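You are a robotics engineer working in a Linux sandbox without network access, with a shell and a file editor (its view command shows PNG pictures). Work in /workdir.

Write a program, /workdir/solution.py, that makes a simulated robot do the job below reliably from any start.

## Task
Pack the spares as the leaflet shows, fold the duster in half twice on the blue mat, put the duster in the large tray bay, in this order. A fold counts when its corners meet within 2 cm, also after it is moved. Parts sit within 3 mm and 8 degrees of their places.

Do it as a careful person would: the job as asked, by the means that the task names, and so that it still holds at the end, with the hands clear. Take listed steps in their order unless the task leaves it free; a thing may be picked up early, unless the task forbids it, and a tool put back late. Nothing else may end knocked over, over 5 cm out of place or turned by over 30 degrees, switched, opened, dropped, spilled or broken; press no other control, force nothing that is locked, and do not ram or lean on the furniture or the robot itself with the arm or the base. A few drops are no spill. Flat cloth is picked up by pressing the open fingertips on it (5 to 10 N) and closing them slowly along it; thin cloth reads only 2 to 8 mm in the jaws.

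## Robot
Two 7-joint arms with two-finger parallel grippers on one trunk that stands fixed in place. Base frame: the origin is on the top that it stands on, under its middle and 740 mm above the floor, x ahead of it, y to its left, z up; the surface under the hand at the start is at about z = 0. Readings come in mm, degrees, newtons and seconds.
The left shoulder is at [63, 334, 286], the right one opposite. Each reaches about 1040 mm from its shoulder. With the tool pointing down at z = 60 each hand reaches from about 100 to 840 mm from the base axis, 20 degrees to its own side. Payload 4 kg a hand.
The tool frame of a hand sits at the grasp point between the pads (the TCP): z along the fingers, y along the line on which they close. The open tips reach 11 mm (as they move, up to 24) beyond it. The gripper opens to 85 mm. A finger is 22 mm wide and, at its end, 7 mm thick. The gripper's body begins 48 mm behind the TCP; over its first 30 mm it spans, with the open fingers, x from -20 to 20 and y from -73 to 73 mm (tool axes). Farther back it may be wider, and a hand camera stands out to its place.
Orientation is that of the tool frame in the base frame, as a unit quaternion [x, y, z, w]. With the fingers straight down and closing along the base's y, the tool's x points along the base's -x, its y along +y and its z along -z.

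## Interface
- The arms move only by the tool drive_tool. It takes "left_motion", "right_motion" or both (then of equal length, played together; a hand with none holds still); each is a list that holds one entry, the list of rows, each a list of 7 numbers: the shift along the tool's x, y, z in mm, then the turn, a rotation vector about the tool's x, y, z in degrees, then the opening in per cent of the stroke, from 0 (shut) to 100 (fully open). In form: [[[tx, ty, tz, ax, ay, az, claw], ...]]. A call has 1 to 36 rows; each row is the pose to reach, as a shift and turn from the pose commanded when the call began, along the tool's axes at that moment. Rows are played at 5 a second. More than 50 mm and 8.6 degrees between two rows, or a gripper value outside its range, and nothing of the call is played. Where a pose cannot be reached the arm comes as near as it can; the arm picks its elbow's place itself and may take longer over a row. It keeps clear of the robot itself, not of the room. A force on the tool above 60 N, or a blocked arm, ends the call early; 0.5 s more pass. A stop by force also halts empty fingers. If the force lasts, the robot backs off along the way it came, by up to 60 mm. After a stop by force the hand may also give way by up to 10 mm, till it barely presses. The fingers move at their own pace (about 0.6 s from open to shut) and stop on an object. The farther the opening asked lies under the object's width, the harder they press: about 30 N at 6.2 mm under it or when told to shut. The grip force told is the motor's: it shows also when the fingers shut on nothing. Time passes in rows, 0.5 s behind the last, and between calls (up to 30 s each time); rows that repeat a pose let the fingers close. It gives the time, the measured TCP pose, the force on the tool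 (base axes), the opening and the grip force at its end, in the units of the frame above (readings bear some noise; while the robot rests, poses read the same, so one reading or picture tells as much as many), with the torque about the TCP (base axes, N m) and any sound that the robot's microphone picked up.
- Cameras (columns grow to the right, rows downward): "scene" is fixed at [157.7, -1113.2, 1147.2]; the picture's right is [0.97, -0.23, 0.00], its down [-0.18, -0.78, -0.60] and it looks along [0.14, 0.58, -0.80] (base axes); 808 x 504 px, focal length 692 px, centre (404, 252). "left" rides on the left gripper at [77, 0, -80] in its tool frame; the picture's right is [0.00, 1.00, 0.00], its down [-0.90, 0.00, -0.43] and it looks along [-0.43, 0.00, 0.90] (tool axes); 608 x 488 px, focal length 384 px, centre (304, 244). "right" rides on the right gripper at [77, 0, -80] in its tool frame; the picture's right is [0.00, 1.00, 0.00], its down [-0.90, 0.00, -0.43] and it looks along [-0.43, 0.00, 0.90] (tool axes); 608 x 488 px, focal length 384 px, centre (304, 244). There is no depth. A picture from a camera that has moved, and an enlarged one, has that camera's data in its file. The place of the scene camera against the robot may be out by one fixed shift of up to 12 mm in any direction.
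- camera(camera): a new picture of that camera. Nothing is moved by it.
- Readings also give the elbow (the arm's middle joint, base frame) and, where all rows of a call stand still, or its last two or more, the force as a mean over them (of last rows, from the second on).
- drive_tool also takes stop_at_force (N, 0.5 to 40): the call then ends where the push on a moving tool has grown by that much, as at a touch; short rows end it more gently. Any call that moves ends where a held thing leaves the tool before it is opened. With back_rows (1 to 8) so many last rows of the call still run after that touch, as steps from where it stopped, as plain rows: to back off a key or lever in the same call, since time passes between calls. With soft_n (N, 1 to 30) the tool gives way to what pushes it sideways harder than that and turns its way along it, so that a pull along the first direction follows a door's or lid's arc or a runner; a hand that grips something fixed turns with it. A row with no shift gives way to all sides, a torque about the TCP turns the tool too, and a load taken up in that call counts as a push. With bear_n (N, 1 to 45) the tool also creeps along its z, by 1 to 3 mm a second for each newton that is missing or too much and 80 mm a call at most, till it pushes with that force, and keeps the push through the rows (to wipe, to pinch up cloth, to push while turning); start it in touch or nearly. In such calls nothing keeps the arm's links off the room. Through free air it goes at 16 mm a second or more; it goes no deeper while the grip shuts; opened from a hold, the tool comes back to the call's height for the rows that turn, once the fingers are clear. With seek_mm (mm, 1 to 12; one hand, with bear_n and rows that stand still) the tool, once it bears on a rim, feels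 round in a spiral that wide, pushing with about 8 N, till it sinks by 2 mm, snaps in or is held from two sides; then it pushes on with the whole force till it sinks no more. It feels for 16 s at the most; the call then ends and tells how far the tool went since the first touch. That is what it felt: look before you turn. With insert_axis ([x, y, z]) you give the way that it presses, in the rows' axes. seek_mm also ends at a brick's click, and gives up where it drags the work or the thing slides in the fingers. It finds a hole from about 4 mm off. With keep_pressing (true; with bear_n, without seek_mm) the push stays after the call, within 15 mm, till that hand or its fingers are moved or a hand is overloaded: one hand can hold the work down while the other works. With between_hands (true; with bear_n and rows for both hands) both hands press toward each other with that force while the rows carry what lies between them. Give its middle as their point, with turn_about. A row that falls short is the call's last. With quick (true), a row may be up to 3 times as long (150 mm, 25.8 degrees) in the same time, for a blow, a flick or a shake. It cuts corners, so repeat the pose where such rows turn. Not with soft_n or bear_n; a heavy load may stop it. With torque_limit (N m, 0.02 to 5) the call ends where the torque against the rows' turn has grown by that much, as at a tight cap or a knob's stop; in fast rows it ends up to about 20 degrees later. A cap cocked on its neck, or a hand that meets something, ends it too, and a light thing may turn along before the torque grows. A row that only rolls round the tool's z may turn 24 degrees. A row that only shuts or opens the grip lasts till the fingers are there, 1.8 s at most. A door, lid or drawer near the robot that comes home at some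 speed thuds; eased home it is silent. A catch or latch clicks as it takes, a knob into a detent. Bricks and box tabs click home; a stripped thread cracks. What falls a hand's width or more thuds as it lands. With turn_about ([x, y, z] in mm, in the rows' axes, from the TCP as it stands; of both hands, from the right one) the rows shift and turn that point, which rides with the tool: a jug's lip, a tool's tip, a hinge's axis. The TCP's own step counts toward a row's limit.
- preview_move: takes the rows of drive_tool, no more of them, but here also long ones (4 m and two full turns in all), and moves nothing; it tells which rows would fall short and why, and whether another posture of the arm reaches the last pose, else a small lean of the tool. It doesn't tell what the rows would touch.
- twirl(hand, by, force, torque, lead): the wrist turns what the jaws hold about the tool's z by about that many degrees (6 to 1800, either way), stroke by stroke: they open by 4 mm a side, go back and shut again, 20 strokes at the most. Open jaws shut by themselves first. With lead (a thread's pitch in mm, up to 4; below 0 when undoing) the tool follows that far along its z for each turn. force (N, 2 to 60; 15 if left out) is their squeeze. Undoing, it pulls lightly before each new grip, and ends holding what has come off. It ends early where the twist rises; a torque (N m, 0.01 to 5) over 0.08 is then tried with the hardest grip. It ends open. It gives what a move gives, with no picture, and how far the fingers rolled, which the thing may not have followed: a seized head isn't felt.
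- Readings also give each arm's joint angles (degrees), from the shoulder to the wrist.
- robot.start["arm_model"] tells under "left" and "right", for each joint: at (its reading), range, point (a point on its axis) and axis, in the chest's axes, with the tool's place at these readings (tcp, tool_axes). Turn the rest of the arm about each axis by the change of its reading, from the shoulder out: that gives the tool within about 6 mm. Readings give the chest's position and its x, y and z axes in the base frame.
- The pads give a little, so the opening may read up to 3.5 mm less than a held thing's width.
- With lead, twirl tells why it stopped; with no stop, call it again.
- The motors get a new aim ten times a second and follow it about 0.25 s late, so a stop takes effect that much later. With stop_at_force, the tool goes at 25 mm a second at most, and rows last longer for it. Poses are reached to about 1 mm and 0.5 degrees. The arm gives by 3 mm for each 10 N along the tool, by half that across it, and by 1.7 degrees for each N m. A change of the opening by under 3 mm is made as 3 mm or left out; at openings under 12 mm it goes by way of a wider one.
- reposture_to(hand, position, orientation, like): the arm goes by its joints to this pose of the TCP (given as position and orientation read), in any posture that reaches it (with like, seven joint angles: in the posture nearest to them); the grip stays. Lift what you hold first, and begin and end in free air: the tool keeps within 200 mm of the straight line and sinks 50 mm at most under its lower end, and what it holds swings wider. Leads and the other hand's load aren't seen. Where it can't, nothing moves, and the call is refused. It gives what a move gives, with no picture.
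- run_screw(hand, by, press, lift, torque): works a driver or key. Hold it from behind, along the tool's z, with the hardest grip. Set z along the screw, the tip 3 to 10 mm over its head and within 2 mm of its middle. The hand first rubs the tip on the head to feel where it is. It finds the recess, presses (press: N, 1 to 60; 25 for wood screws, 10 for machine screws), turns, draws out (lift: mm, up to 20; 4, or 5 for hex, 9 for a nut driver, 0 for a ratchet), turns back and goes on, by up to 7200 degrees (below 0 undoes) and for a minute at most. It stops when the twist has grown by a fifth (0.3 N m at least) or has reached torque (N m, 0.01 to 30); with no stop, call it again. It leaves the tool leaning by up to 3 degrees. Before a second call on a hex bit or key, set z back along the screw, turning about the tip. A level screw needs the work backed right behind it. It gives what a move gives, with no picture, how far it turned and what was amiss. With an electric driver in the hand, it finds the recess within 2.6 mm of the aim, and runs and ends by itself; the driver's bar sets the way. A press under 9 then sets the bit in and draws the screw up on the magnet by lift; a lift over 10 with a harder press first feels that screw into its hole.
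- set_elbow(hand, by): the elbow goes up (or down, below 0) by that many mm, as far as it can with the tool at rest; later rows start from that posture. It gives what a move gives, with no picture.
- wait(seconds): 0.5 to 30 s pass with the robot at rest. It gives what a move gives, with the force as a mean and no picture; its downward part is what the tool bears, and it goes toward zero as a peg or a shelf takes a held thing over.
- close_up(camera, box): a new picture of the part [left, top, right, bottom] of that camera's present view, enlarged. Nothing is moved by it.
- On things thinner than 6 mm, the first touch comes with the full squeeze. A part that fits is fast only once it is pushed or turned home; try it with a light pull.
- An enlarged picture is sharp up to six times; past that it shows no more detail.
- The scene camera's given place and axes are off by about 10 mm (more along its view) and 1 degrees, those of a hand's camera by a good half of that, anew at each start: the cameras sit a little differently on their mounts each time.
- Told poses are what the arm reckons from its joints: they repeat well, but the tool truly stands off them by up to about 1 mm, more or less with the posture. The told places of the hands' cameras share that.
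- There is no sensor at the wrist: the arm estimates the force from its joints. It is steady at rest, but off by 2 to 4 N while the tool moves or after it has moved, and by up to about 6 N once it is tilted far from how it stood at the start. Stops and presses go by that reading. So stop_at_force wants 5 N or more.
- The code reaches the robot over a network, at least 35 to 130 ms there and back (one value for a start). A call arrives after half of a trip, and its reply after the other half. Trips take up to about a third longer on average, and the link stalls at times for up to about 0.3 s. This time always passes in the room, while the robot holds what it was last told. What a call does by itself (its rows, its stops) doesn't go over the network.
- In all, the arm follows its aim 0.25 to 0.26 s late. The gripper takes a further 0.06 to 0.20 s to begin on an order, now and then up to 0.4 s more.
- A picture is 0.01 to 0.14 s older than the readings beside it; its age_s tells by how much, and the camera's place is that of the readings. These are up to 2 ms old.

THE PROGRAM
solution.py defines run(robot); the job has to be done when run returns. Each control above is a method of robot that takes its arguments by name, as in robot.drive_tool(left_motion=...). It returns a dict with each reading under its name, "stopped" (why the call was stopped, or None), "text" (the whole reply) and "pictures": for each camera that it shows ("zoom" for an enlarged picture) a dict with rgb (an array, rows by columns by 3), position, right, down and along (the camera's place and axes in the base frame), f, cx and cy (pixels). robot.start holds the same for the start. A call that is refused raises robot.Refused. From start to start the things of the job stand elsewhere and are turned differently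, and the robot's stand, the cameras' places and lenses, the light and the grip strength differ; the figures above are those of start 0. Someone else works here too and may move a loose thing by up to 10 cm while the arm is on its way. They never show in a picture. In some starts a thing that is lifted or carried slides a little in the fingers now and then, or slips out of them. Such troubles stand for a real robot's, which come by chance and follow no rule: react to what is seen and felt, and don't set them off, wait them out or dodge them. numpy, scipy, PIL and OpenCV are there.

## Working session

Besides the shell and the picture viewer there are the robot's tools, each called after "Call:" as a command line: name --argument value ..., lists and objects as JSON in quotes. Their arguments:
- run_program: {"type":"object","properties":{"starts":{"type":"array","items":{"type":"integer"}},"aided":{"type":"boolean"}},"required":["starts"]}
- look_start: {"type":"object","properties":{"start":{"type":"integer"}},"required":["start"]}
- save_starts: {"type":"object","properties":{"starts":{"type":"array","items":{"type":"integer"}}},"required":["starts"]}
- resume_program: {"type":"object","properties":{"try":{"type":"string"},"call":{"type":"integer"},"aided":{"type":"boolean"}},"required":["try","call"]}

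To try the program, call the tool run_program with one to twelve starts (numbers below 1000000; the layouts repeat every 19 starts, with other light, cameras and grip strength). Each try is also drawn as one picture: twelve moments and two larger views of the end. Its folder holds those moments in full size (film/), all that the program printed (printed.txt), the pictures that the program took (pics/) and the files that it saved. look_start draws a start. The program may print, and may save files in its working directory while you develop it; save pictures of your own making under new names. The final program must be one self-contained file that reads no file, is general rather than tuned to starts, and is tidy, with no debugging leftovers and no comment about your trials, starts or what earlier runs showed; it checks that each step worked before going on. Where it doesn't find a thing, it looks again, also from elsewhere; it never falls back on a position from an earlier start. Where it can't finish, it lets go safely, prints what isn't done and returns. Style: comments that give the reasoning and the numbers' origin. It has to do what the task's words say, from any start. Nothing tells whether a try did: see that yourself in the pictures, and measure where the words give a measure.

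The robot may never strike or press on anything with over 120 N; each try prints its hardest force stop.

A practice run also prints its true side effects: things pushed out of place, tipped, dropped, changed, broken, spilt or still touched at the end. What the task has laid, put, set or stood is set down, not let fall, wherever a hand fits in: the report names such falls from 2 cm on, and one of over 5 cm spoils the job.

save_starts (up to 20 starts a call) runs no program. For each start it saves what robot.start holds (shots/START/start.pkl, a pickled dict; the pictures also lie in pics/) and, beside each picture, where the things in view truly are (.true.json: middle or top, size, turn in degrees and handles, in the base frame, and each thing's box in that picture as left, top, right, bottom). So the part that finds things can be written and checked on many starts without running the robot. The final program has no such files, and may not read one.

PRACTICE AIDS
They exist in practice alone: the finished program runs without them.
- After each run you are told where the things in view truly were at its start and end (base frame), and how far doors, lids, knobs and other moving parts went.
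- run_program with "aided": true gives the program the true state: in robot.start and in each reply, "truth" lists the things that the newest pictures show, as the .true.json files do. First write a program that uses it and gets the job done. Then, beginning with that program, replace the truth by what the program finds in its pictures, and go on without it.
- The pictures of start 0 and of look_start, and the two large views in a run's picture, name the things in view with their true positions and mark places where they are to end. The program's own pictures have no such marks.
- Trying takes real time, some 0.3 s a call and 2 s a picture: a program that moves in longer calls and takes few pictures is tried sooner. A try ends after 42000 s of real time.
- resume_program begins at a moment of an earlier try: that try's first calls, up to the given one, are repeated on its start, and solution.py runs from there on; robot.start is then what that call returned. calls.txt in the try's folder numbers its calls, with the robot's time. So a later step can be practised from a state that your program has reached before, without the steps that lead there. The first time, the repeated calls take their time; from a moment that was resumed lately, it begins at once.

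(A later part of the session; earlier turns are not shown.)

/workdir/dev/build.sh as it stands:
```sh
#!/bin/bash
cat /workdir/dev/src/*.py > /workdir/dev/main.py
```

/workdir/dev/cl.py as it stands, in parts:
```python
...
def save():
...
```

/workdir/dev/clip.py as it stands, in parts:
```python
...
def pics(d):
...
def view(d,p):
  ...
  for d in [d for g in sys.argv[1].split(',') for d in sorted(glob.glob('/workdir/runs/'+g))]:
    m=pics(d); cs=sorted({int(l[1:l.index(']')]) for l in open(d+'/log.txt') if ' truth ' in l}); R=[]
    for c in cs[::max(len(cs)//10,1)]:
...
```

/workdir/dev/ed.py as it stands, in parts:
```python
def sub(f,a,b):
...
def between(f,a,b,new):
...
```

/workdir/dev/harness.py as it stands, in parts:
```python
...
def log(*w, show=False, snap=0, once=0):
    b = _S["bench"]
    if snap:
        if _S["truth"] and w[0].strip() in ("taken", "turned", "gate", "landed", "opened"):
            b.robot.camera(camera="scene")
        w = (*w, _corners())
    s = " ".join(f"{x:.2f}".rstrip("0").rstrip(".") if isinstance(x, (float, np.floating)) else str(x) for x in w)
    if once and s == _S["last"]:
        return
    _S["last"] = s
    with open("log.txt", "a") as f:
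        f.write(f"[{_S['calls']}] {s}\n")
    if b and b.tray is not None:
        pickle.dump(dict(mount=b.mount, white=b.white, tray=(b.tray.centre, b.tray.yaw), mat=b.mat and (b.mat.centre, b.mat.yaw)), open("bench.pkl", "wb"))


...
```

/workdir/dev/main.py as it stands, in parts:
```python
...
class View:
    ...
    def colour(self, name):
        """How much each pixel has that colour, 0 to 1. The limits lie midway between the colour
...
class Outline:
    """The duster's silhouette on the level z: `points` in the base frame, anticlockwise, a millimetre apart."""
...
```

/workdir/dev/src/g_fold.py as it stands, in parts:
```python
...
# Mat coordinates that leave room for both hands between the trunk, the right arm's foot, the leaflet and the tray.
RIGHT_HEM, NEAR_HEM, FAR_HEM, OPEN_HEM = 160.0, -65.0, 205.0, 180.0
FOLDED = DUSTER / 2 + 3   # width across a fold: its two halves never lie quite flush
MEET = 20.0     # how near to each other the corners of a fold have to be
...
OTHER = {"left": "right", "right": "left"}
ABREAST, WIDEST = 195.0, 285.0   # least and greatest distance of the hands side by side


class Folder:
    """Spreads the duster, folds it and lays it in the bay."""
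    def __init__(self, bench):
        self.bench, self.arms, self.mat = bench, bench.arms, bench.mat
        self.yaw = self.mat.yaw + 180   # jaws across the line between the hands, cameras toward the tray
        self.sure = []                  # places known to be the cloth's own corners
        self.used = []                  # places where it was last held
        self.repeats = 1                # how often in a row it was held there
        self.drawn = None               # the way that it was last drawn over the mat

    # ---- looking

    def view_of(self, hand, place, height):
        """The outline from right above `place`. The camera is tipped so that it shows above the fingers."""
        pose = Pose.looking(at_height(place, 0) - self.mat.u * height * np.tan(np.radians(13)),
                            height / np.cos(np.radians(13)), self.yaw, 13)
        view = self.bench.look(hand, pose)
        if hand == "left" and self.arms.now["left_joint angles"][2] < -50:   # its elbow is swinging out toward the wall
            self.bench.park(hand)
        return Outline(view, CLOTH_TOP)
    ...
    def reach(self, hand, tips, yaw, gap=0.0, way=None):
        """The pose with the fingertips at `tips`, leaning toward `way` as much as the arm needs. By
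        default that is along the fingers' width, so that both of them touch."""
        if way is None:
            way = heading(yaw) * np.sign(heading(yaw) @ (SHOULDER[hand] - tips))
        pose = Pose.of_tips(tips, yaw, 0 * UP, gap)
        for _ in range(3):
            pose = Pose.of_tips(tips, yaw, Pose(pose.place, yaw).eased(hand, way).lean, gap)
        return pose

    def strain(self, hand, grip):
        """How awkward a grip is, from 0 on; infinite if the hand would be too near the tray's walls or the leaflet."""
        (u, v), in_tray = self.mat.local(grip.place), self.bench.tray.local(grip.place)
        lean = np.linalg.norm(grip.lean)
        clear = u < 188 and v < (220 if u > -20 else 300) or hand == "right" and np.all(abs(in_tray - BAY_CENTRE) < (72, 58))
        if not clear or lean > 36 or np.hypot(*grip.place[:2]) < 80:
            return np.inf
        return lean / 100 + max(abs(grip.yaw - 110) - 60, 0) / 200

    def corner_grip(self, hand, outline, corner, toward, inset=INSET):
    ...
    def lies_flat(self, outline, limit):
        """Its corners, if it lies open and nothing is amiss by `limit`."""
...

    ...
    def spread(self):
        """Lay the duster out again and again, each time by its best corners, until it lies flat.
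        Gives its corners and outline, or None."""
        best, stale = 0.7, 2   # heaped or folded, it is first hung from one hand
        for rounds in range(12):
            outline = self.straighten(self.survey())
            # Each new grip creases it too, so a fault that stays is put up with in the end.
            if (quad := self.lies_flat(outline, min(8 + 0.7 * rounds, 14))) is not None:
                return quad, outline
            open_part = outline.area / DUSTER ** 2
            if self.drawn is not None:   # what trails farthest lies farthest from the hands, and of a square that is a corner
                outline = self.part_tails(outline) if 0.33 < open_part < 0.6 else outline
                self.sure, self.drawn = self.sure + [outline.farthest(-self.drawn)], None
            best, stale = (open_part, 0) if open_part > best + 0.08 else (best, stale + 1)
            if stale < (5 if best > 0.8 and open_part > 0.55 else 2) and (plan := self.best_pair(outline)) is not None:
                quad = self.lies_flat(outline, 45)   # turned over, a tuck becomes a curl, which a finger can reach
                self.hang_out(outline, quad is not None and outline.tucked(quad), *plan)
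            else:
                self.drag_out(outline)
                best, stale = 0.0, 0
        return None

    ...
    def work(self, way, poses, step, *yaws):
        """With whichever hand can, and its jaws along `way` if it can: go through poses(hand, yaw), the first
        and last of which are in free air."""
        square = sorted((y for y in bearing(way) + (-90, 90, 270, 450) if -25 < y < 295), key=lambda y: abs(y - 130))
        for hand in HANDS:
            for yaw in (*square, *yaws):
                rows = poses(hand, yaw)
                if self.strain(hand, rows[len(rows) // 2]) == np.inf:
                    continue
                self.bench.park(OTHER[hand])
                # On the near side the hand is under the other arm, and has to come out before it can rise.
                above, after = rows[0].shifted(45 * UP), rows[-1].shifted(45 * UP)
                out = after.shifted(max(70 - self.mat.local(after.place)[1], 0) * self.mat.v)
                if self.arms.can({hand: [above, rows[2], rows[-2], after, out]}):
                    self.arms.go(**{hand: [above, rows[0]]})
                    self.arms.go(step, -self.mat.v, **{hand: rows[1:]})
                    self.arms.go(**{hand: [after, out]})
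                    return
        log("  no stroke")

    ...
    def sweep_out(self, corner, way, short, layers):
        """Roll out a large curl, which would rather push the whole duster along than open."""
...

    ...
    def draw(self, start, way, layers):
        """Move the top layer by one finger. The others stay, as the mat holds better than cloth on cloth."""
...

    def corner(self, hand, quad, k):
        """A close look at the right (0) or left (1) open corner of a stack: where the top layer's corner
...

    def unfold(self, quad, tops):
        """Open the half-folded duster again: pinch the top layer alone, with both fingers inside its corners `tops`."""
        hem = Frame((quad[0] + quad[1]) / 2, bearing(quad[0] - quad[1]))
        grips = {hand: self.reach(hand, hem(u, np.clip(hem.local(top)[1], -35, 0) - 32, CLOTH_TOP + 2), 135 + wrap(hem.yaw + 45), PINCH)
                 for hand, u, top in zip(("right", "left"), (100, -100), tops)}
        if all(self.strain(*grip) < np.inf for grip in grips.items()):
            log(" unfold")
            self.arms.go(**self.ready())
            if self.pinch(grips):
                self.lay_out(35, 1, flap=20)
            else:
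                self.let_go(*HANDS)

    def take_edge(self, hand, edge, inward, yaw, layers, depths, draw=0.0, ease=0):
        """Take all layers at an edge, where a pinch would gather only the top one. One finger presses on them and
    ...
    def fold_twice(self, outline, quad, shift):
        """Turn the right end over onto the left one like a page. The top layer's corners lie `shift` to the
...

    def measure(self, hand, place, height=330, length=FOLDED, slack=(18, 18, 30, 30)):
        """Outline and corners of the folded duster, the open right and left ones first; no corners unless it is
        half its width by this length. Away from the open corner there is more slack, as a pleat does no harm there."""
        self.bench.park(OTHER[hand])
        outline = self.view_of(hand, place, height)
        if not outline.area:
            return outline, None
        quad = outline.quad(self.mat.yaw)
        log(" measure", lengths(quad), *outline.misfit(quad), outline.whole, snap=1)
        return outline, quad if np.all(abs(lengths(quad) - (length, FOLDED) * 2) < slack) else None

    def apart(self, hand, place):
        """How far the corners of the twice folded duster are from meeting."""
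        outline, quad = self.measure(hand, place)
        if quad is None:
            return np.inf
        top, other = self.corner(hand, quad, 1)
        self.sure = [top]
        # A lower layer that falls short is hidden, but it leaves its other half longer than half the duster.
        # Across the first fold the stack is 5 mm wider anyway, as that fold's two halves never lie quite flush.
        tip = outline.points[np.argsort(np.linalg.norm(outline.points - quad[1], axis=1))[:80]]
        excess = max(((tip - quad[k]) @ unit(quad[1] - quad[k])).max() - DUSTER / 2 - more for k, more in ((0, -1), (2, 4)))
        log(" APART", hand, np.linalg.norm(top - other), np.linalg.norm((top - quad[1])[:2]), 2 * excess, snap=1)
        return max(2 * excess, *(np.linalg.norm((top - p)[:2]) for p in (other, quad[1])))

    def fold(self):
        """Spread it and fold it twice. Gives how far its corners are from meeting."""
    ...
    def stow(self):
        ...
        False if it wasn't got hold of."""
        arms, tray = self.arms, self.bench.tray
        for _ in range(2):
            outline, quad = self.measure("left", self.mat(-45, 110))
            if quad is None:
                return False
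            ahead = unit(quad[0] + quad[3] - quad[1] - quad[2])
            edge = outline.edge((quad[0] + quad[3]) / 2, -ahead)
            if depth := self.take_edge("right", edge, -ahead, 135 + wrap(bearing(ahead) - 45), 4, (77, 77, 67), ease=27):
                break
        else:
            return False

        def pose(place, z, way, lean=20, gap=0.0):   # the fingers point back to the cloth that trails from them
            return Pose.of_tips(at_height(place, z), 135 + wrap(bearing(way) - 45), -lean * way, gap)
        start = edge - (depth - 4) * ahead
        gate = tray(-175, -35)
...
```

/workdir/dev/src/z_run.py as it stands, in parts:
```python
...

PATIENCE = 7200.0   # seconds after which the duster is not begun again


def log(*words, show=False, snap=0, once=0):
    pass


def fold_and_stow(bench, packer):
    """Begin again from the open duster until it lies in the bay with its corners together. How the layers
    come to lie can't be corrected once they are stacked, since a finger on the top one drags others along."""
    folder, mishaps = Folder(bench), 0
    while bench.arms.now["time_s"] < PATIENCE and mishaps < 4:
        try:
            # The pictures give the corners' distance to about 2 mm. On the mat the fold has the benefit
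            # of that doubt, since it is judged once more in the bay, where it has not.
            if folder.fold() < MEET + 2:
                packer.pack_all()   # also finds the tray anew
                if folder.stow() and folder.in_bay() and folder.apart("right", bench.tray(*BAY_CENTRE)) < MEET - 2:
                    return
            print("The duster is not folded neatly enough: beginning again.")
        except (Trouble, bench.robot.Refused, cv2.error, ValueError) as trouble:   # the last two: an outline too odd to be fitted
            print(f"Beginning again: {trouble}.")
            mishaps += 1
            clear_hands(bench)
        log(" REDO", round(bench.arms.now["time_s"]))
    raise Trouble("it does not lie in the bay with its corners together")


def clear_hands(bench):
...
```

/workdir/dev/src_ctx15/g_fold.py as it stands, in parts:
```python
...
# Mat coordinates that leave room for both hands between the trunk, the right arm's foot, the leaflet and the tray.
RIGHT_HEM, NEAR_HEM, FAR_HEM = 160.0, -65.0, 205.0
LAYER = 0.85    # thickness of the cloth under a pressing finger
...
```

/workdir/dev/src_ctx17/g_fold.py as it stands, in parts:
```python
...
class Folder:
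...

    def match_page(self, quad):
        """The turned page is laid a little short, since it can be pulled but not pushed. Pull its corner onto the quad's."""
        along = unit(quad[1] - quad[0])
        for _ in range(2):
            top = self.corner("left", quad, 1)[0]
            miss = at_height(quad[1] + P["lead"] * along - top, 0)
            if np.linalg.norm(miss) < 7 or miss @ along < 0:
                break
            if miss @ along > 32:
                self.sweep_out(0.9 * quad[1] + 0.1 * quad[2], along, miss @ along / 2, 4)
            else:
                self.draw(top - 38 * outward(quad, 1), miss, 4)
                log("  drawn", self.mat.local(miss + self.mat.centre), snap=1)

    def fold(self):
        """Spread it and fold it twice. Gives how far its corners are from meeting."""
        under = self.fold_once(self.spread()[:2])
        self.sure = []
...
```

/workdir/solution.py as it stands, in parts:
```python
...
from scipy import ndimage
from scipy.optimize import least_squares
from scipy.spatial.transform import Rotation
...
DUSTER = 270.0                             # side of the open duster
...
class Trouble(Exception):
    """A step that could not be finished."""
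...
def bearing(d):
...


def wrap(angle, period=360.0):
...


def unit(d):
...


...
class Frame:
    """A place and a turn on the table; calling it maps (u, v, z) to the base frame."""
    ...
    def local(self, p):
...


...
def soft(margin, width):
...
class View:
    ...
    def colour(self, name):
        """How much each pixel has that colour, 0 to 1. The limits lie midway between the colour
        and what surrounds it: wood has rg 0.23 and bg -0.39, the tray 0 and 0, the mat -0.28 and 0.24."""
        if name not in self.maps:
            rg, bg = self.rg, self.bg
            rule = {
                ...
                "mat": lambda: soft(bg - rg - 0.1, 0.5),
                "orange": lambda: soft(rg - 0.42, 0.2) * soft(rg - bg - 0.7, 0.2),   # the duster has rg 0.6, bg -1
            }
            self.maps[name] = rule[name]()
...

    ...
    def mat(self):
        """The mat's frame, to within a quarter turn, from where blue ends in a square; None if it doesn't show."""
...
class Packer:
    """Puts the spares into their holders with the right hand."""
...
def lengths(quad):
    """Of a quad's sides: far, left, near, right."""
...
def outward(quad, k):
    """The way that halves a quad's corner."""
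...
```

```bash
cd /workdir && cp -r dev/src dev/src_ctx21
python3 - <<'EOF'
import sys; sys.path.insert(0,'dev'); from ed import *
sub('g_fold','RIGHT_HEM, NEAR_HEM, FAR_HEM, OPEN_HEM = 160.0, -65.0, 205.0, 180.0','RIGHT_HEM, NEAR_HEM, FAR_HEM = 160.0, -65.0, 205.0')
sub('g_fold','''ABREAST, WIDEST = 195.0, 285.0   # least and greatest distance of the hands side by side
''','''ABREAST, WIDEST = 195.0, 285.0   # least and greatest distance of the hands side by side
PATIENCE = 7200.0                # seconds after which the duster is not begun again
''')
sub('g_fold','''    # ---- looking
''','''    def late(self):
        """Whether this is the last attempt, which is carried through as well as it goes."""
        return self.arms.now["time_s"] > PATIENCE

    # ---- looking
''')
sub('g_fold','''            if (quad := self.lies_flat(outline, min(8 + 0.7 * rounds, 14))) is not None:''','''            if (quad := self.lies_flat(outline, 25 if self.late() else min(8 + 0.7 * rounds, 14))) is not None:''')
sub('g_fold','''                if self.strain(hand, rows[len(rows) // 2]) == np.inf:
''','''                if self.strain(hand, rows[len(rows) // 2]) == np.inf or np.linalg.norm(rows[-2].lean) > 40:
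''')
between('g_fold','''    def unfold(self, quad, tops):''','''        """Open the half''','''    def overlap(self, quad, bottoms):
        """Of the half-folded duster: its top layer's right and left corners, and how far each is from the one below
        it, to the right and outward. `bottoms` keeps where those have shown, as they may get covered."""
        hem, tops, lacks = Frame(quad[0], bearing(quad[0] - quad[1])), [], np.zeros((2, 2))
        for k in (0, 1):
            top, other = self.corner("left", quad, k)
            tops.append(top)
            if np.linalg.norm(other - top) > 3.5:   # less is only the hem's own thickness
                bottoms[k] = other
            if k in bottoms:
                lacks[k] = hem.local(bottoms[k]) - hem.local(top)
        for k in {0, 1} - set(bottoms):   # what lacks at one end stands over at the other
            lacks[k, 0] = 0.7 * lacks[1 - k, 0]
        return tops, lacks

    def even_up(self, quad, tops, lacks):
        """Draw the top layer straight, if that gains anything. Cloth can be pulled but not pushed, and it swings
        round like a sheet of paper: for each mm that a corner is pulled aside, the other one goes 1.2 mm outward."""
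        moves = np.transpose([(1, -0.1, 1, 1.2), (-1, 1.2, -1, -0.1)])   # of both corners, as the right or the left one is pulled
        pulls = nnls(moves, 0.9 * lacks.ravel())[0]   # a little less, since too much can't be undone
        k, hem = int(pulls.argmax()), Frame((0, 0), bearing(quad[0] - quad[1]))
        way = hem(*(moves @ pulls).reshape(2, 2)[k])
        if np.linalg.norm(way) < 5:
            return False
        self.draw(tops[k] - 28 * outward(quad, k), way, 2)
        log("  evened", k, hem.local(way), snap=1)
        return True

    def unfold(self, quad, tops):
''')
between('g_fold','''    def measure(self, hand, place''','''        """Outline and corners of the folded''','''    def match_page(self, quad):
        """Draw the turned page's corner onto the left one of the half-folded duster, and
        3 mm beyond it, as the upper layers fall back a little when the stack is carried."""
        hem = Frame(quad[1], bearing(quad[0] - quad[1]))
        for _ in range(2):
            top = self.corner("left", quad, 1)[0]
            short, aside = np.maximum(hem.local(top) * (1, -1) + (3, 0), 0)
            if short > 35:   # its hem still lies curled back
                self.sweep_out(0.9 * quad[1] + 0.1 * quad[2], -hem.u, short / 2, 4)
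            elif np.hypot(short, aside) > 7:
                self.draw(top - 38 * outward(quad, 1), 0.85 * (aside * hem.v - short * hem.u), 4)
                log("  drawn", np.array([-short, aside]), snap=1)
            else:
                break

    def measure(self, hand, place, height=330, length=FOLDED, slack=(18, 18, 30, 30)):
''')
sub('g_fold','''    def apart(self, hand, place):
        """How far the corners of the twice folded duster are from meeting."""''','''    def apart(self, hand, place, spare=0.0):
        """How far the corners of the twice folded duster are from meeting, if the page may be too long by `spare`."""''')
sub('g_fold','((0, -1), (2, 4)))','((0, spare / 2 - 1), (2, 4)))')
between('g_fold','''        for _ in range(3):
            outline, quad = self.measure("left", self.mat(30, 95)''','''        return np.inf

    # ---- putting away''','''        bottoms = {}
        for rounds in range(5):
            outline, quad = self.measure("left", self.mat(30, 95), 500, DUSTER + 6, 35)
            if quad is None:
                break
            tops, lacks = self.overlap(quad, bottoms)
            log(" HALF", lacks.ravel())
            if rounds < 2 and self.even_up(quad, tops, lacks):
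                continue
            askew = np.linalg.norm(lacks, axis=1).max() > MEET or abs(lengths(quad) - (DUSTER + 6, FOLDED) * 2).max() > 18
            if askew and not self.late():
                self.unfold(quad, tops)
                break
            if self.fold_twice(outline, quad, -lacks[0, 0]):
                self.match_page(quad)
                return self.apart("left", (quad[1] + quad[2]) / 2 + DUSTER / 4 * unit(quad[0] - quad[1]), MEET)
''')
sub('g_fold','''            if depth := self.take_edge("right", edge, -ahead, 135 + wrap(bearing(ahead) - 45), 4, (77, 77, 67), ease=27):''',
'''            # A deep grip keeps the layers as they lie. A shallow one draws the upper ones back by some 20 mm, as a long page needs.
            depths = (45, 45) if lengths(quad)[0] > FOLDED + 9 else (77, 77, 67)
            if depth := self.take_edge("right", edge, -ahead, 135 + wrap(bearing(ahead) - 45), 4, depths, ease=27):''')
sub('a_head','import least_squares','import least_squares, nnls')
sub('b_see','''                "orange": lambda: soft(rg - 0.42, 0.2) * soft(rg - bg - 0.7, 0.2),   # the duster has rg 0.6, bg -1
''','''                # The duster has rg 0.6 and bg -1. Where its red is overexposed, only the latter tells.
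                "orange": lambda: np.maximum(soft(rg - 0.42, 0.2) * soft(rg - bg - 0.7, 0.2),
                                             soft(self.rgb[..., 0] - 225, 20) * soft(rg - 0.3, 0.1) * soft(-0.68 - bg, 0.3)),
''')
between('z_run','PATIENCE = 7200.0','def log(','')
between('z_run','''    """Begin again from the open duster''','''        try:
            # The pictures''','''    """Begin again from the open duster until it lies in the bay with its corners together. How the lower
    layers come to lie can't be corrected once they are stacked."""
    folder, mishaps = Folder(bench), 0
    while mishaps < 4:
''')
sub('z_run','''            if folder.fold() < MEET + 2:''','''            if folder.fold() < (np.inf if folder.late() else MEET + 2):''')
sub('z_run','''            print("The duster is not folded neatly enough: beginning again.")
''','''            print("The duster is not folded neatly enough.")
''')
sub('z_run','''            print(f"Beginning again: {trouble}.")''','''            print(f"An attempt at the duster broke off: {trouble}.")''')
sub('z_run','''        log(" REDO", round(bench.arms.now["time_s"]))
''','''        log(" REDO", round(bench.arms.now["time_s"]))
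        if folder.late():
            break
''')
EOF
cat dev/ed.py dev/mk.sh; bash dev/build.sh; diff dev/src_ctx21/g_fold.py dev/src/g_fold.py | grep -c '^[<>]'; sed -n '/def unfold/,/+4p/p' dev/src/g_fold.py | head -5; grep -n "def measure" -A3 dev/src/g_fold.py; sed -n 1,36p dev/src/z_run.py; sed -n '/    def fold(self)/,/putting away/p' dev/src/g_fold.py
```

```text
def sub(f,a,b):
    p='/workdir/dev/src/'+f; s=open(p).read(); assert s.count(a)==1,(f,a,s.count(a)); open(p,'w').write(s.replace(a,b))
def between(f,a,b,new):
    p='/workdir/dev/src/'+f; s=open(p).read(); i=s.index(a); j=s.index(b,i); open(p,'w').write(s[:i]+new+s[j:])
#!/bin/bash
# mk.sh patience : solution.py = program + practice log
cd /workdir; bash dev/build.sh; cat dev/main.py dev/harness.py > solution.py; echo "PATIENCE = $1" >> solution.py; python3 -c "import solution"
0
    def unfold(self, quad, tops):
        """Open the half-folded duster again: pinch the top layer alone, with both fingers inside its corners `tops`."""
        hem = Frame((quad[0] + quad[1]) / 2, bearing(quad[0] - quad[1]))
        grips = {hand: self.reach(hand, hem(u, np.clip(hem.local(top)[1], -35, 0) - 32, CLOTH_TOP + 2), 135 + wrap(hem.yaw + 45), PINCH)
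                 for hand, u, top in zip(("right", "left"), (100, -100), tops)}
543:    def measure(self, hand, place, height=330, length=FOLDED, slack=(18, 18, 30, 30)):
544-        """Outline and corners of the folded duster, the open right and left ones first; no corners unless it is
545-        half its width by this length. Away from the open corner there is more slack, as a pleat does no harm there."""
546-        self.bench.park(OTHER[hand])


# --------------------------------------------------------------------------- the job

PATIENCE = 7200.0   # seconds after which the duster is not begun again


def log(*words, show=False, snap=0, once=0):
    pass


def fold_and_stow(bench, packer):
    """Begin again from the open duster until it lies in the bay with its corners together. How the layers
    come to lie can't be corrected once they are stacked, since a finger on the top one drags others along."""
    folder, mishaps = Folder(bench), 0
    while bench.arms.now["time_s"] < PATIENCE and mishaps < 4:
        try:
            # The pictures give the corners' distance to about 2 mm. On the mat the fold has the benefit
            # of that doubt, since it is judged once more in the bay, where it has not.
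            if folder.fold() < MEET + 2:
                packer.pack_all()   # also finds the tray anew
                if folder.stow() and folder.in_bay() and folder.apart("right", bench.tray(*BAY_CENTRE)) < MEET - 2:
                    return
            print("The duster is not folded neatly enough: beginning again.")
        except (Trouble, bench.robot.Refused, cv2.error, ValueError) as trouble:   # the last two: an outline too odd to be fitted
            print(f"Beginning again: {trouble}.")
            mishaps += 1
            clear_hands(bench)
        log(" REDO", round(bench.arms.now["time_s"]))
    raise Trouble("it does not lie in the bay with its corners together")


def clear_hands(bench):
    """Set down whatever a hand still holds, and take both out of the way."""
    arms = bench.arms
    for hand in HANDS:
    def fold(self):
        """Spread it and fold it twice. Gives how far its corners are from meeting."""
        if (flat := self.spread()) is None:
            return np.inf
        self.fold_once(*flat)
        self.sure, self.used, self.drawn = [], [], None
        for _ in range(3):
            outline, quad = self.measure("left", self.mat(30, 95), 500, DUSTER + 6, 35)
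            if quad is None:
                break
            tops, others = map(np.array, zip(*(self.corner("left", quad, k) for k in (0, 1))))
            along = unit(quad[0] - quad[1])
            log(" HALF", *np.linalg.norm(tops - others, axis=1), (tops - others).sum(axis=0) @ along)
            if np.linalg.norm(tops - others, axis=1).max() > MEET or abs(lengths(quad) - (DUSTER + 6, FOLDED) * 2).max() > 18:
                self.unfold(quad, tops)
                break
            if self.fold_twice(outline, quad, (tops - others).sum(axis=0) @ along):   # the bottom layer shows at one end only
                if (short := (self.corner("left", quad, 1)[0] - quad[1]) @ along) > 32:   # its hem still lies curled back
                    self.sweep_out(0.9 * quad[1] + 0.1 * quad[2], -along, short / 2, 4)
                return self.apart("left", (quad[1] + quad[2]) / 2 + DUSTER / 4 * along)
        return np.inf

    # ---- putting awayTraceback (most recent call last):
  File "<stdin>", line 2, in <module>
  File "/workdir/dev/ed.py", line 2, in sub
    p='/workdir/dev/src/'+f; s=open(p).read(); assert s.count(a)==1,(f,a,s.count(a)); open(p,'w').write(s.replace(a,b))
                               ~~~~^^^
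FileNotFoundError: [Errno 2] No such file or directory: '/workdir/dev/src/g_fold'
```

```bash
cd /workdir && cat dev/st.py | head -40
```

```text
"""dev: statistics harness for whole cloth runs (truth at each snap, corners listed top layer first)"""
import sys; sys.path.insert(0,'/workdir/dev')
from ex import *
ORD=[None]; B=[None]; SV0=[]; SIDES=['turned']
def corners(r=None):
    t=cl.TRUTH[0] if r is None else next((t for t in r.get('truth',[]) if t['name']=='duster'),None)
    return np.array(t['own_corners']) if t and 'own_corners' in t else None
def text(C):
    if C is None: return ''
    b=B[0]; C=C if ORD[0] is None else C[ORD[0]]
    return show(np.c_[b.mat.local(C),C[:,2]])
def snap(name,s):
    b=B[0]
    if isinstance(s,View):
        C=corners(); name=name.strip()
        if C is not None and ORD[0] is not None and name in('tip','corner') and cl.spread_of(C)<60:
            keep(s.plan(s.rgb,Frame(C.mean(0),b.mat.yaw+90),10,64,.4)[40:280,:320],f'{dv.start_no()}:{dv.CALLS[0]} {name} {cl.spread_of(C):.0f}')
        elif name=='raised': keep(s.rgb,f'{dv.start_no()}:{dv.CALLS[0]} {name}')
        return text(C)
    if name.strip() in('measure','APART','FLAT','lower'): return text(corners())
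    if name.strip() in SIDES:
        if not SV0: SV0.append(View(b.robot.camera(camera='scene')['pictures']['scene']))
        h='left' if name.strip() in('turned','taken') else 'right'
        x,y=SV0[0].project(at_height(b.arms.measured(h).place-40*b.mat.u,20)); r=b.robot.close_up(camera='scene',box=[int(x-80),int(y-60),int(x+80),int(y+60)])
        keep(r['pictures']['zoom']['rgb'],f'{dv.start_no()}:{dv.CALLS[0]} '+name); return text(corners(r))
    return text(corners(b.robot.camera(camera='scene'))) if cl.TRUTH[0] else ''
_fold_once=Folder.fold_once
def fold_once(s,quad,*a):
    C=corners()
    if C is not None: ORD[0]=[int(np.linalg.norm(C-quad[k],axis=1).argmin()) for k in(3,0,1,2)]
    dv.log(' FLAT',round(s.arms.now['time_s']),text(C)); pickle.dump(ORD[0],open('ord.pkl','wb'))
    return _fold_once(s,quad,*a)
import pickle
Folder.fold_once=fold_once
def attach(b,run=None):
    B[0]=b; dv.SNAP[0]=snap; dv.QUIET=True
    if run: ORD[0]=pickle.load(open(f'/workdir/runs/{run}/ord.pkl','rb')); pickle.dump(ORD[0],open('ord.pkl','wb'))
def whole(robot,pack=True,**p):
    """the real program, with logging"""
    main.P.update(p); init=main.Bench.__init__
```

```bash
cd /workdir && sed -i "s#'/workdir/dev/src/'+f;#'/workdir/dev/src/'+f.removesuffix('.py')+'.py';#" dev/ed.py && python3 - <<'EOF'
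import sys; sys.path.insert(0,'dev'); from ed import *
sub('g_fold','RIGHT_HEM, NEAR_HEM, FAR_HEM, OPEN_HEM = 160.0, -65.0, 205.0, 180.0','RIGHT_HEM, NEAR_HEM, FAR_HEM = 160.0, -65.0, 205.0')
sub('g_fold','''ABREAST, WIDEST = 195.0, 285.0   # least and greatest distance of the hands side by side
''','''ABREAST, WIDEST = 195.0, 285.0   # least and greatest distance of the hands side by side
PATIENCE = 7200.0                # seconds after which the duster is not begun again
''')
sub('g_fold','''    # ---- looking
''','''    def late(self):
        """Whether this is the last attempt, which is carried through as well as it goes."""
        return self.arms.now["time_s"] > PATIENCE

    # ---- looking
''')
sub('g_fold','''            if (quad := self.lies_flat(outline, min(8 + 0.7 * rounds, 14))) is not None:''','''            if (quad := self.lies_flat(outline, 25 if self.late() else min(8 + 0.7 * rounds, 14))) is not None:''')
sub('g_fold','''                if self.strain(hand, rows[len(rows) // 2]) == np.inf:
''','''                if self.strain(hand, rows[len(rows) // 2]) == np.inf or np.linalg.norm(rows[-2].lean) > 40:
''')
between('g_fold','''    def unfold(self, quad, tops):''','''        """Open the half''','''    def overlap(self, quad, bottoms):
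        """Of the half-folded duster: its top layer's right and left corners, and how far each is from the one below
        it, to the right and outward. `bottoms` keeps where those have shown, as they may get covered."""
        hem, tops, lacks = Frame(quad[0], bearing(quad[0] - quad[1])), [], np.zeros((2, 2))
        for k in (0, 1):
            top, other = self.corner("left", quad, k)
            tops.append(top)
            if np.linalg.norm(other - top) > 3.5:   # less is only the hem's own thickness
                bottoms[k] = other
            if k in bottoms:
                lacks[k] = hem.local(bottoms[k]) - hem.local(top)
        for k in {0, 1} - set(bottoms):   # what lacks at one end stands over at the other
            lacks[k, 0] = 0.7 * lacks[1 - k, 0]
        return tops, lacks

    def even_up(self, quad, tops, lacks):
        """Draw the top layer straight, if that gains anything. Cloth can be pulled but not pushed, and it swings
        round like a sheet of paper: for each mm that a corner is pulled aside, the other one goes 1.2 mm outward."""
        moves = np.transpose([(1, -0.1, 1, 1.2), (-1, 1.2, -1, -0.1)])   # of both corners, as the right or the left one is pulled
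        pulls = nnls(moves, 0.9 * lacks.ravel())[0]   # a little less, since too much can't be undone
        k, hem = int(pulls.argmax()), Frame((0, 0), bearing(quad[0] - quad[1]))
        way = hem(*(moves @ pulls).reshape(2, 2)[k])
        if np.linalg.norm(way) < 5:
            return False
        self.draw(tops[k] - 28 * outward(quad, k), way, 2)
        log("  evened", k, hem.local(way), snap=1)
        return True

    def unfold(self, quad, tops):
''')
between('g_fold','''    def measure(self, hand, place''','''        """Outline and corners of the folded''','''    def match_page(self, quad):
        """Draw the turned page's corner onto the left one of the half-folded duster, and
        3 mm beyond it, as the upper layers fall back a little when the stack is carried."""
        hem = Frame(quad[1], bearing(quad[0] - quad[1]))
        for _ in range(2):
            top = self.corner("left", quad, 1)[0]
            short, aside = np.maximum(hem.local(top) * (1, -1) + (3, 0), 0)
            if short > 35:   # its hem still lies curled back
                self.sweep_out(0.9 * quad[1] + 0.1 * quad[2], -hem.u, short / 2, 4)
            elif np.hypot(short, aside) > 7:
                self.draw(top - 38 * outward(quad, 1), 0.85 * (aside * hem.v - short * hem.u), 4)
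                log("  drawn", np.array([-short, aside]), snap=1)
            else:
                break

    def measure(self, hand, place, height=330, length=FOLDED, slack=(18, 18, 30, 30)):
''')
sub('g_fold','''    def apart(self, hand, place):
        """How far the corners of the twice folded duster are from meeting."""''','''    def apart(self, hand, place, spare=0.0):
        """How far the corners of the twice folded duster are from meeting, if the page may be too long by `spare`."""''')
sub('g_fold','((0, -1), (2, 4)))','((0, spare / 2 - 1), (2, 4)))')
between('g_fold','''        for _ in range(3):
            outline, quad = self.measure("left", self.mat(30, 95)''','''        return np.inf

    # ---- putting away''','''        bottoms = {}
        for rounds in range(5):
            outline, quad = self.measure("left", self.mat(30, 95), 500, DUSTER + 6, 35)
            if quad is None:
                break
            tops, lacks = self.overlap(quad, bottoms)
            log(" HALF", lacks.ravel())
            if rounds < 2 and self.even_up(quad, tops, lacks):
                continue
            askew = np.linalg.norm(lacks, axis=1).max() > MEET or abs(lengths(quad) - (DUSTER + 6, FOLDED) * 2).max() > 18
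            if askew and not self.late():
                self.unfold(quad, tops)
                break
            if self.fold_twice(outline, quad, -lacks[0, 0]):
                self.match_page(quad)
                return self.apart("left", (quad[1] + quad[2]) / 2 + DUSTER / 4 * unit(quad[0] - quad[1]), MEET)
''')
sub('g_fold','''            if depth := self.take_edge("right", edge, -ahead, 135 + wrap(bearing(ahead) - 45), 4, (77, 77, 67), ease=27):''',
'''            # A deep grip keeps the layers as they lie. A shallow one draws the upper ones back by some 20 mm, as a long page needs.
            depths = (45, 45) if lengths(quad)[0] > FOLDED + 9 else (77, 77, 67)
            if depth := self.take_edge("right", edge, -ahead, 135 + wrap(bearing(ahead) - 45), 4, depths, ease=27):''')
sub('a_head','import least_squares','import least_squares, nnls')
sub('b_see','''                "orange": lambda: soft(rg - 0.42, 0.2) * soft(rg - bg - 0.7, 0.2),   # the duster has rg 0.6, bg -1
''','''                # The duster has rg 0.6 and bg -1. Where its red is overexposed, only the latter tells.
                "orange": lambda: np.maximum(soft(rg - 0.42, 0.2) * soft(rg - bg - 0.7, 0.2),
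                                             soft(self.rgb[..., 0] - 225, 20) * soft(rg - 0.3, 0.1) * soft(-0.68 - bg, 0.3)),
''')
between('z_run','PATIENCE = 7200.0','def log(','')
between('z_run','''    """Begin again from the open duster''','''        try:
            # The pictures''','''    """Begin again from the open duster until it lies in the bay with its corners together. How the lower
    layers come to lie can't be corrected once they are stacked."""
    folder, mishaps = Folder(bench), 0
    while mishaps < 4:
''')
sub('z_run','''            if folder.fold() < MEET + 2:''','''            if folder.fold() < (np.inf if folder.late() else MEET + 2):''')
sub('z_run','''            print("The duster is not folded neatly enough: beginning again.")
''','''            print("The duster is not folded neatly enough.")
''')
sub('z_run','''            print(f"Beginning again: {trouble}.")''','''            print(f"An attempt at the duster broke off: {trouble}.")''')
sub('z_run','''        log(" REDO", round(bench.arms.now["time_s"]))
''','''        log(" REDO", round(bench.arms.now["time_s"]))
        if folder.late():
            break
''')
EOF
bash dev/build.sh; sed -n 1,32p dev/src/z_run.py; sed -n 40,60p dev/st.py
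cat > dev/maskchk.py <<'EOF'
import sys; sys.path.insert(0,'/workdir/dev')
from clip import *
worst=[]
for d in sorted(glob.glob('/workdir/runs/197_*')):
    m=pics(d); cs=sorted({int(l[1:l.index(']')]) for l in open(d+'/log.txt') if ' truth ' in l or '  corner ' in l}); R=[]
    for c in cs[::1 if d.endswith('92') else 3]:
        if c not in m or 'scene' in m[c]: continue
        v,b,h=view(d,m[c]); new=v.colour('orange')>.5; old=M.soft(v.rg-.42,.2)*M.soft(v.rg-v.bg-.7,.2)>.5
        R.append((round((new.sum()-old.sum())/max(new.sum(),1),3),c))
    print(d[-11:],sorted(R)[-4:])
d='/workdir/runs/197_start92'; m=pics(d)
print([round(M.Outline(view(d,m[c])[0],5).area/270**2,3) for c in (376,382,645,652,900,941)])
EOF
python3 dev/maskchk.py
```

```text
# --------------------------------------------------------------------------- the job

def log(*words, show=False, snap=0, once=0):
    pass


def fold_and_stow(bench, packer):
    """Begin again from the open duster until it lies in the bay with its corners together. How the lower
    layers come to lie can't be corrected once they are stacked."""
    folder, mishaps = Folder(bench), 0
    while mishaps < 4:
        try:
            # The pictures give the corners' distance to about 2 mm. On the mat the fold has the benefit
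            # of that doubt, since it is judged once more in the bay, where it has not.
            if folder.fold() < (np.inf if folder.late() else MEET + 2):
                packer.pack_all()   # also finds the tray anew
                if folder.stow() and folder.in_bay() and folder.apart("right", bench.tray(*BAY_CENTRE)) < MEET - 2:
                    return
            print("The duster is not folded neatly enough.")
        except (Trouble, bench.robot.Refused, cv2.error, ValueError) as trouble:   # the last two: an outline too odd to be fitted
            print(f"An attempt at the duster broke off: {trouble}.")
            mishaps += 1
            clear_hands(bench)
        log(" REDO", round(bench.arms.now["time_s"]))
        if folder.late():
            break
    raise Trouble("it does not lie in the bay with its corners together")


def clear_hands(bench):
    main.P.update(p); init=main.Bench.__init__
    def hook(s,r): init(s,r); attach(s)
    main.Bench.__init__=hook
    if pack: return main.run(robot)
    b=Bench(robot); b.get_bearings()
    try: main.fold_and_stow(b,None); print('done')
    except Trouble as t: print(t)


def once(robot,**p):
    """cloth only; fold 1 is repeated once if need be, and whatever comes of fold 2 is stowed"""
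    main.P.update(p); main.ROUNDS=7; b=Bench(robot); attach(b); b.get_bearings(); F=Folder(b); turned=[]
    if p.get('pack'):
        try: Packer(b).pack_all(); print('packed',round(b.arms.now['time_s']))
        except Trouble as t: print('PACK FAILED',t); main.clear_hands(b)
    _m=F.fold_twice
    def m(*a): r=_m(*a); r and turned.append(1); return r
    F.fold_twice=m
    try:
        for k in range(p.get("tries",1)):
            d=F.fold(45)
197_start85 [(np.float64(0.0), 451), (np.float64(0.0), 545), (np.float64(0.009), 502), (np.float64(0.033), 475)]
197_start86 [(np.float64(0.0), 678), (np.float64(0.0), 715), (np.float64(0.0), 797), (np.float64(0.0), 817)]
197_start87 [(np.float64(0.0), 509), (np.float64(0.0), 553), (np.float64(0.0), 643), (np.float64(0.0), 673)]
197_start88 [(np.float64(0.001), 721), (np.float64(0.036), 452), (np.float64(0.053), 347), (np.float64(0.087), 479)]
197_start89 [(np.float64(0.0), 853), (np.float64(0.0), 875), (np.float64(0.0), 895), (np.float64(0.0), 930)]
197_start90 [(np.float64(0.0), 839), (np.float64(0.0), 870), (np.float64(0.0), 911), (np.float64(0.0), 944)]
197_start91 [(np.float64(0.0), 793), (np.float64(0.0), 825), (np.float64(0.0), 864), (np.float64(0.0), 893)]
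197_start92 [(np.float64(0.472), 941), (np.float64(0.495), 382), (np.float64(0.621), 1004), (np.float64(0.742), 652)]
197_start93 [(np.float64(0.0), 216), (np.float64(0.0), 253), (np.float64(0.0), 381)]
197_start94 [(np.float64(0.0), 676), (np.float64(0.0), 706), (np.float64(0.0), 730), (np.float64(0.0), 757)]
[0.939, 0.958, 0.907, 0.915, 0.974, 0.966]
```

```bash
cd /workdir && cat > dev/maskchk2.py <<'EOF'
import sys; sys.path.insert(0,'/workdir/dev')
from clip import *
T=[]
for s,c in ((88,479),(88,347),(85,475)):
    d=f'/workdir/runs/197_start{s}'; v=view(d,pics(d)[c])[0]
    new=v.colour('orange')>.5; old=M.soft(v.rg-.42,.2)*M.soft(v.rg-v.bg-.7,.2)>.5
    a=np.uint8(v.rgb).copy(); a[new&~old]=(0,255,0); T.append(a)
Image.fromarray(np.hstack(T)).resize((1368,366)).save('/workdir/tmp/m.png')
EOF
python3 dev/maskchk2.py
```

```text
(no output)
```

View /workdir/tmp/m.png

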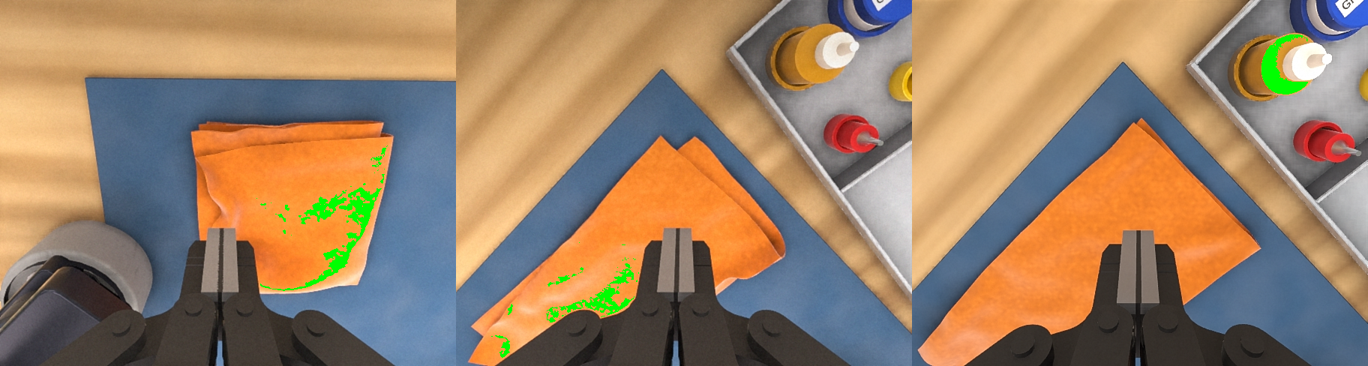

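```bash
cd /workdir && cat > dev/once.py <<'EOF'


# practice: cloth only, one attempt
Packer.survey = Packer.pack_all = lambda s: None
Packer.misplaced = lambda s: []
_fold_once2 = Folder.fold_once


def _last(s, *a):
    global PATIENCE
    PATIENCE = 0
    return _fold_once2(s, *a)


Folder.fold_once = _last
_survey = Folder.survey


def _short_survey(s, *a):
    if s.arms.now["time_s"] > 520:
        raise Trouble("practice limit")
    return _survey(s, *a)


Folder.survey = _short_survey
EOF
sed -i 's/"taken", "turned", "gate", "landed", "opened"/"taken", "turned", "gate", "opened", "evened", "drawn"/' dev/harness.py; bash dev/mk.sh 400; cat dev/once.py >> solution.py; python3 -c "import solution"
```

```text
(no output)
```

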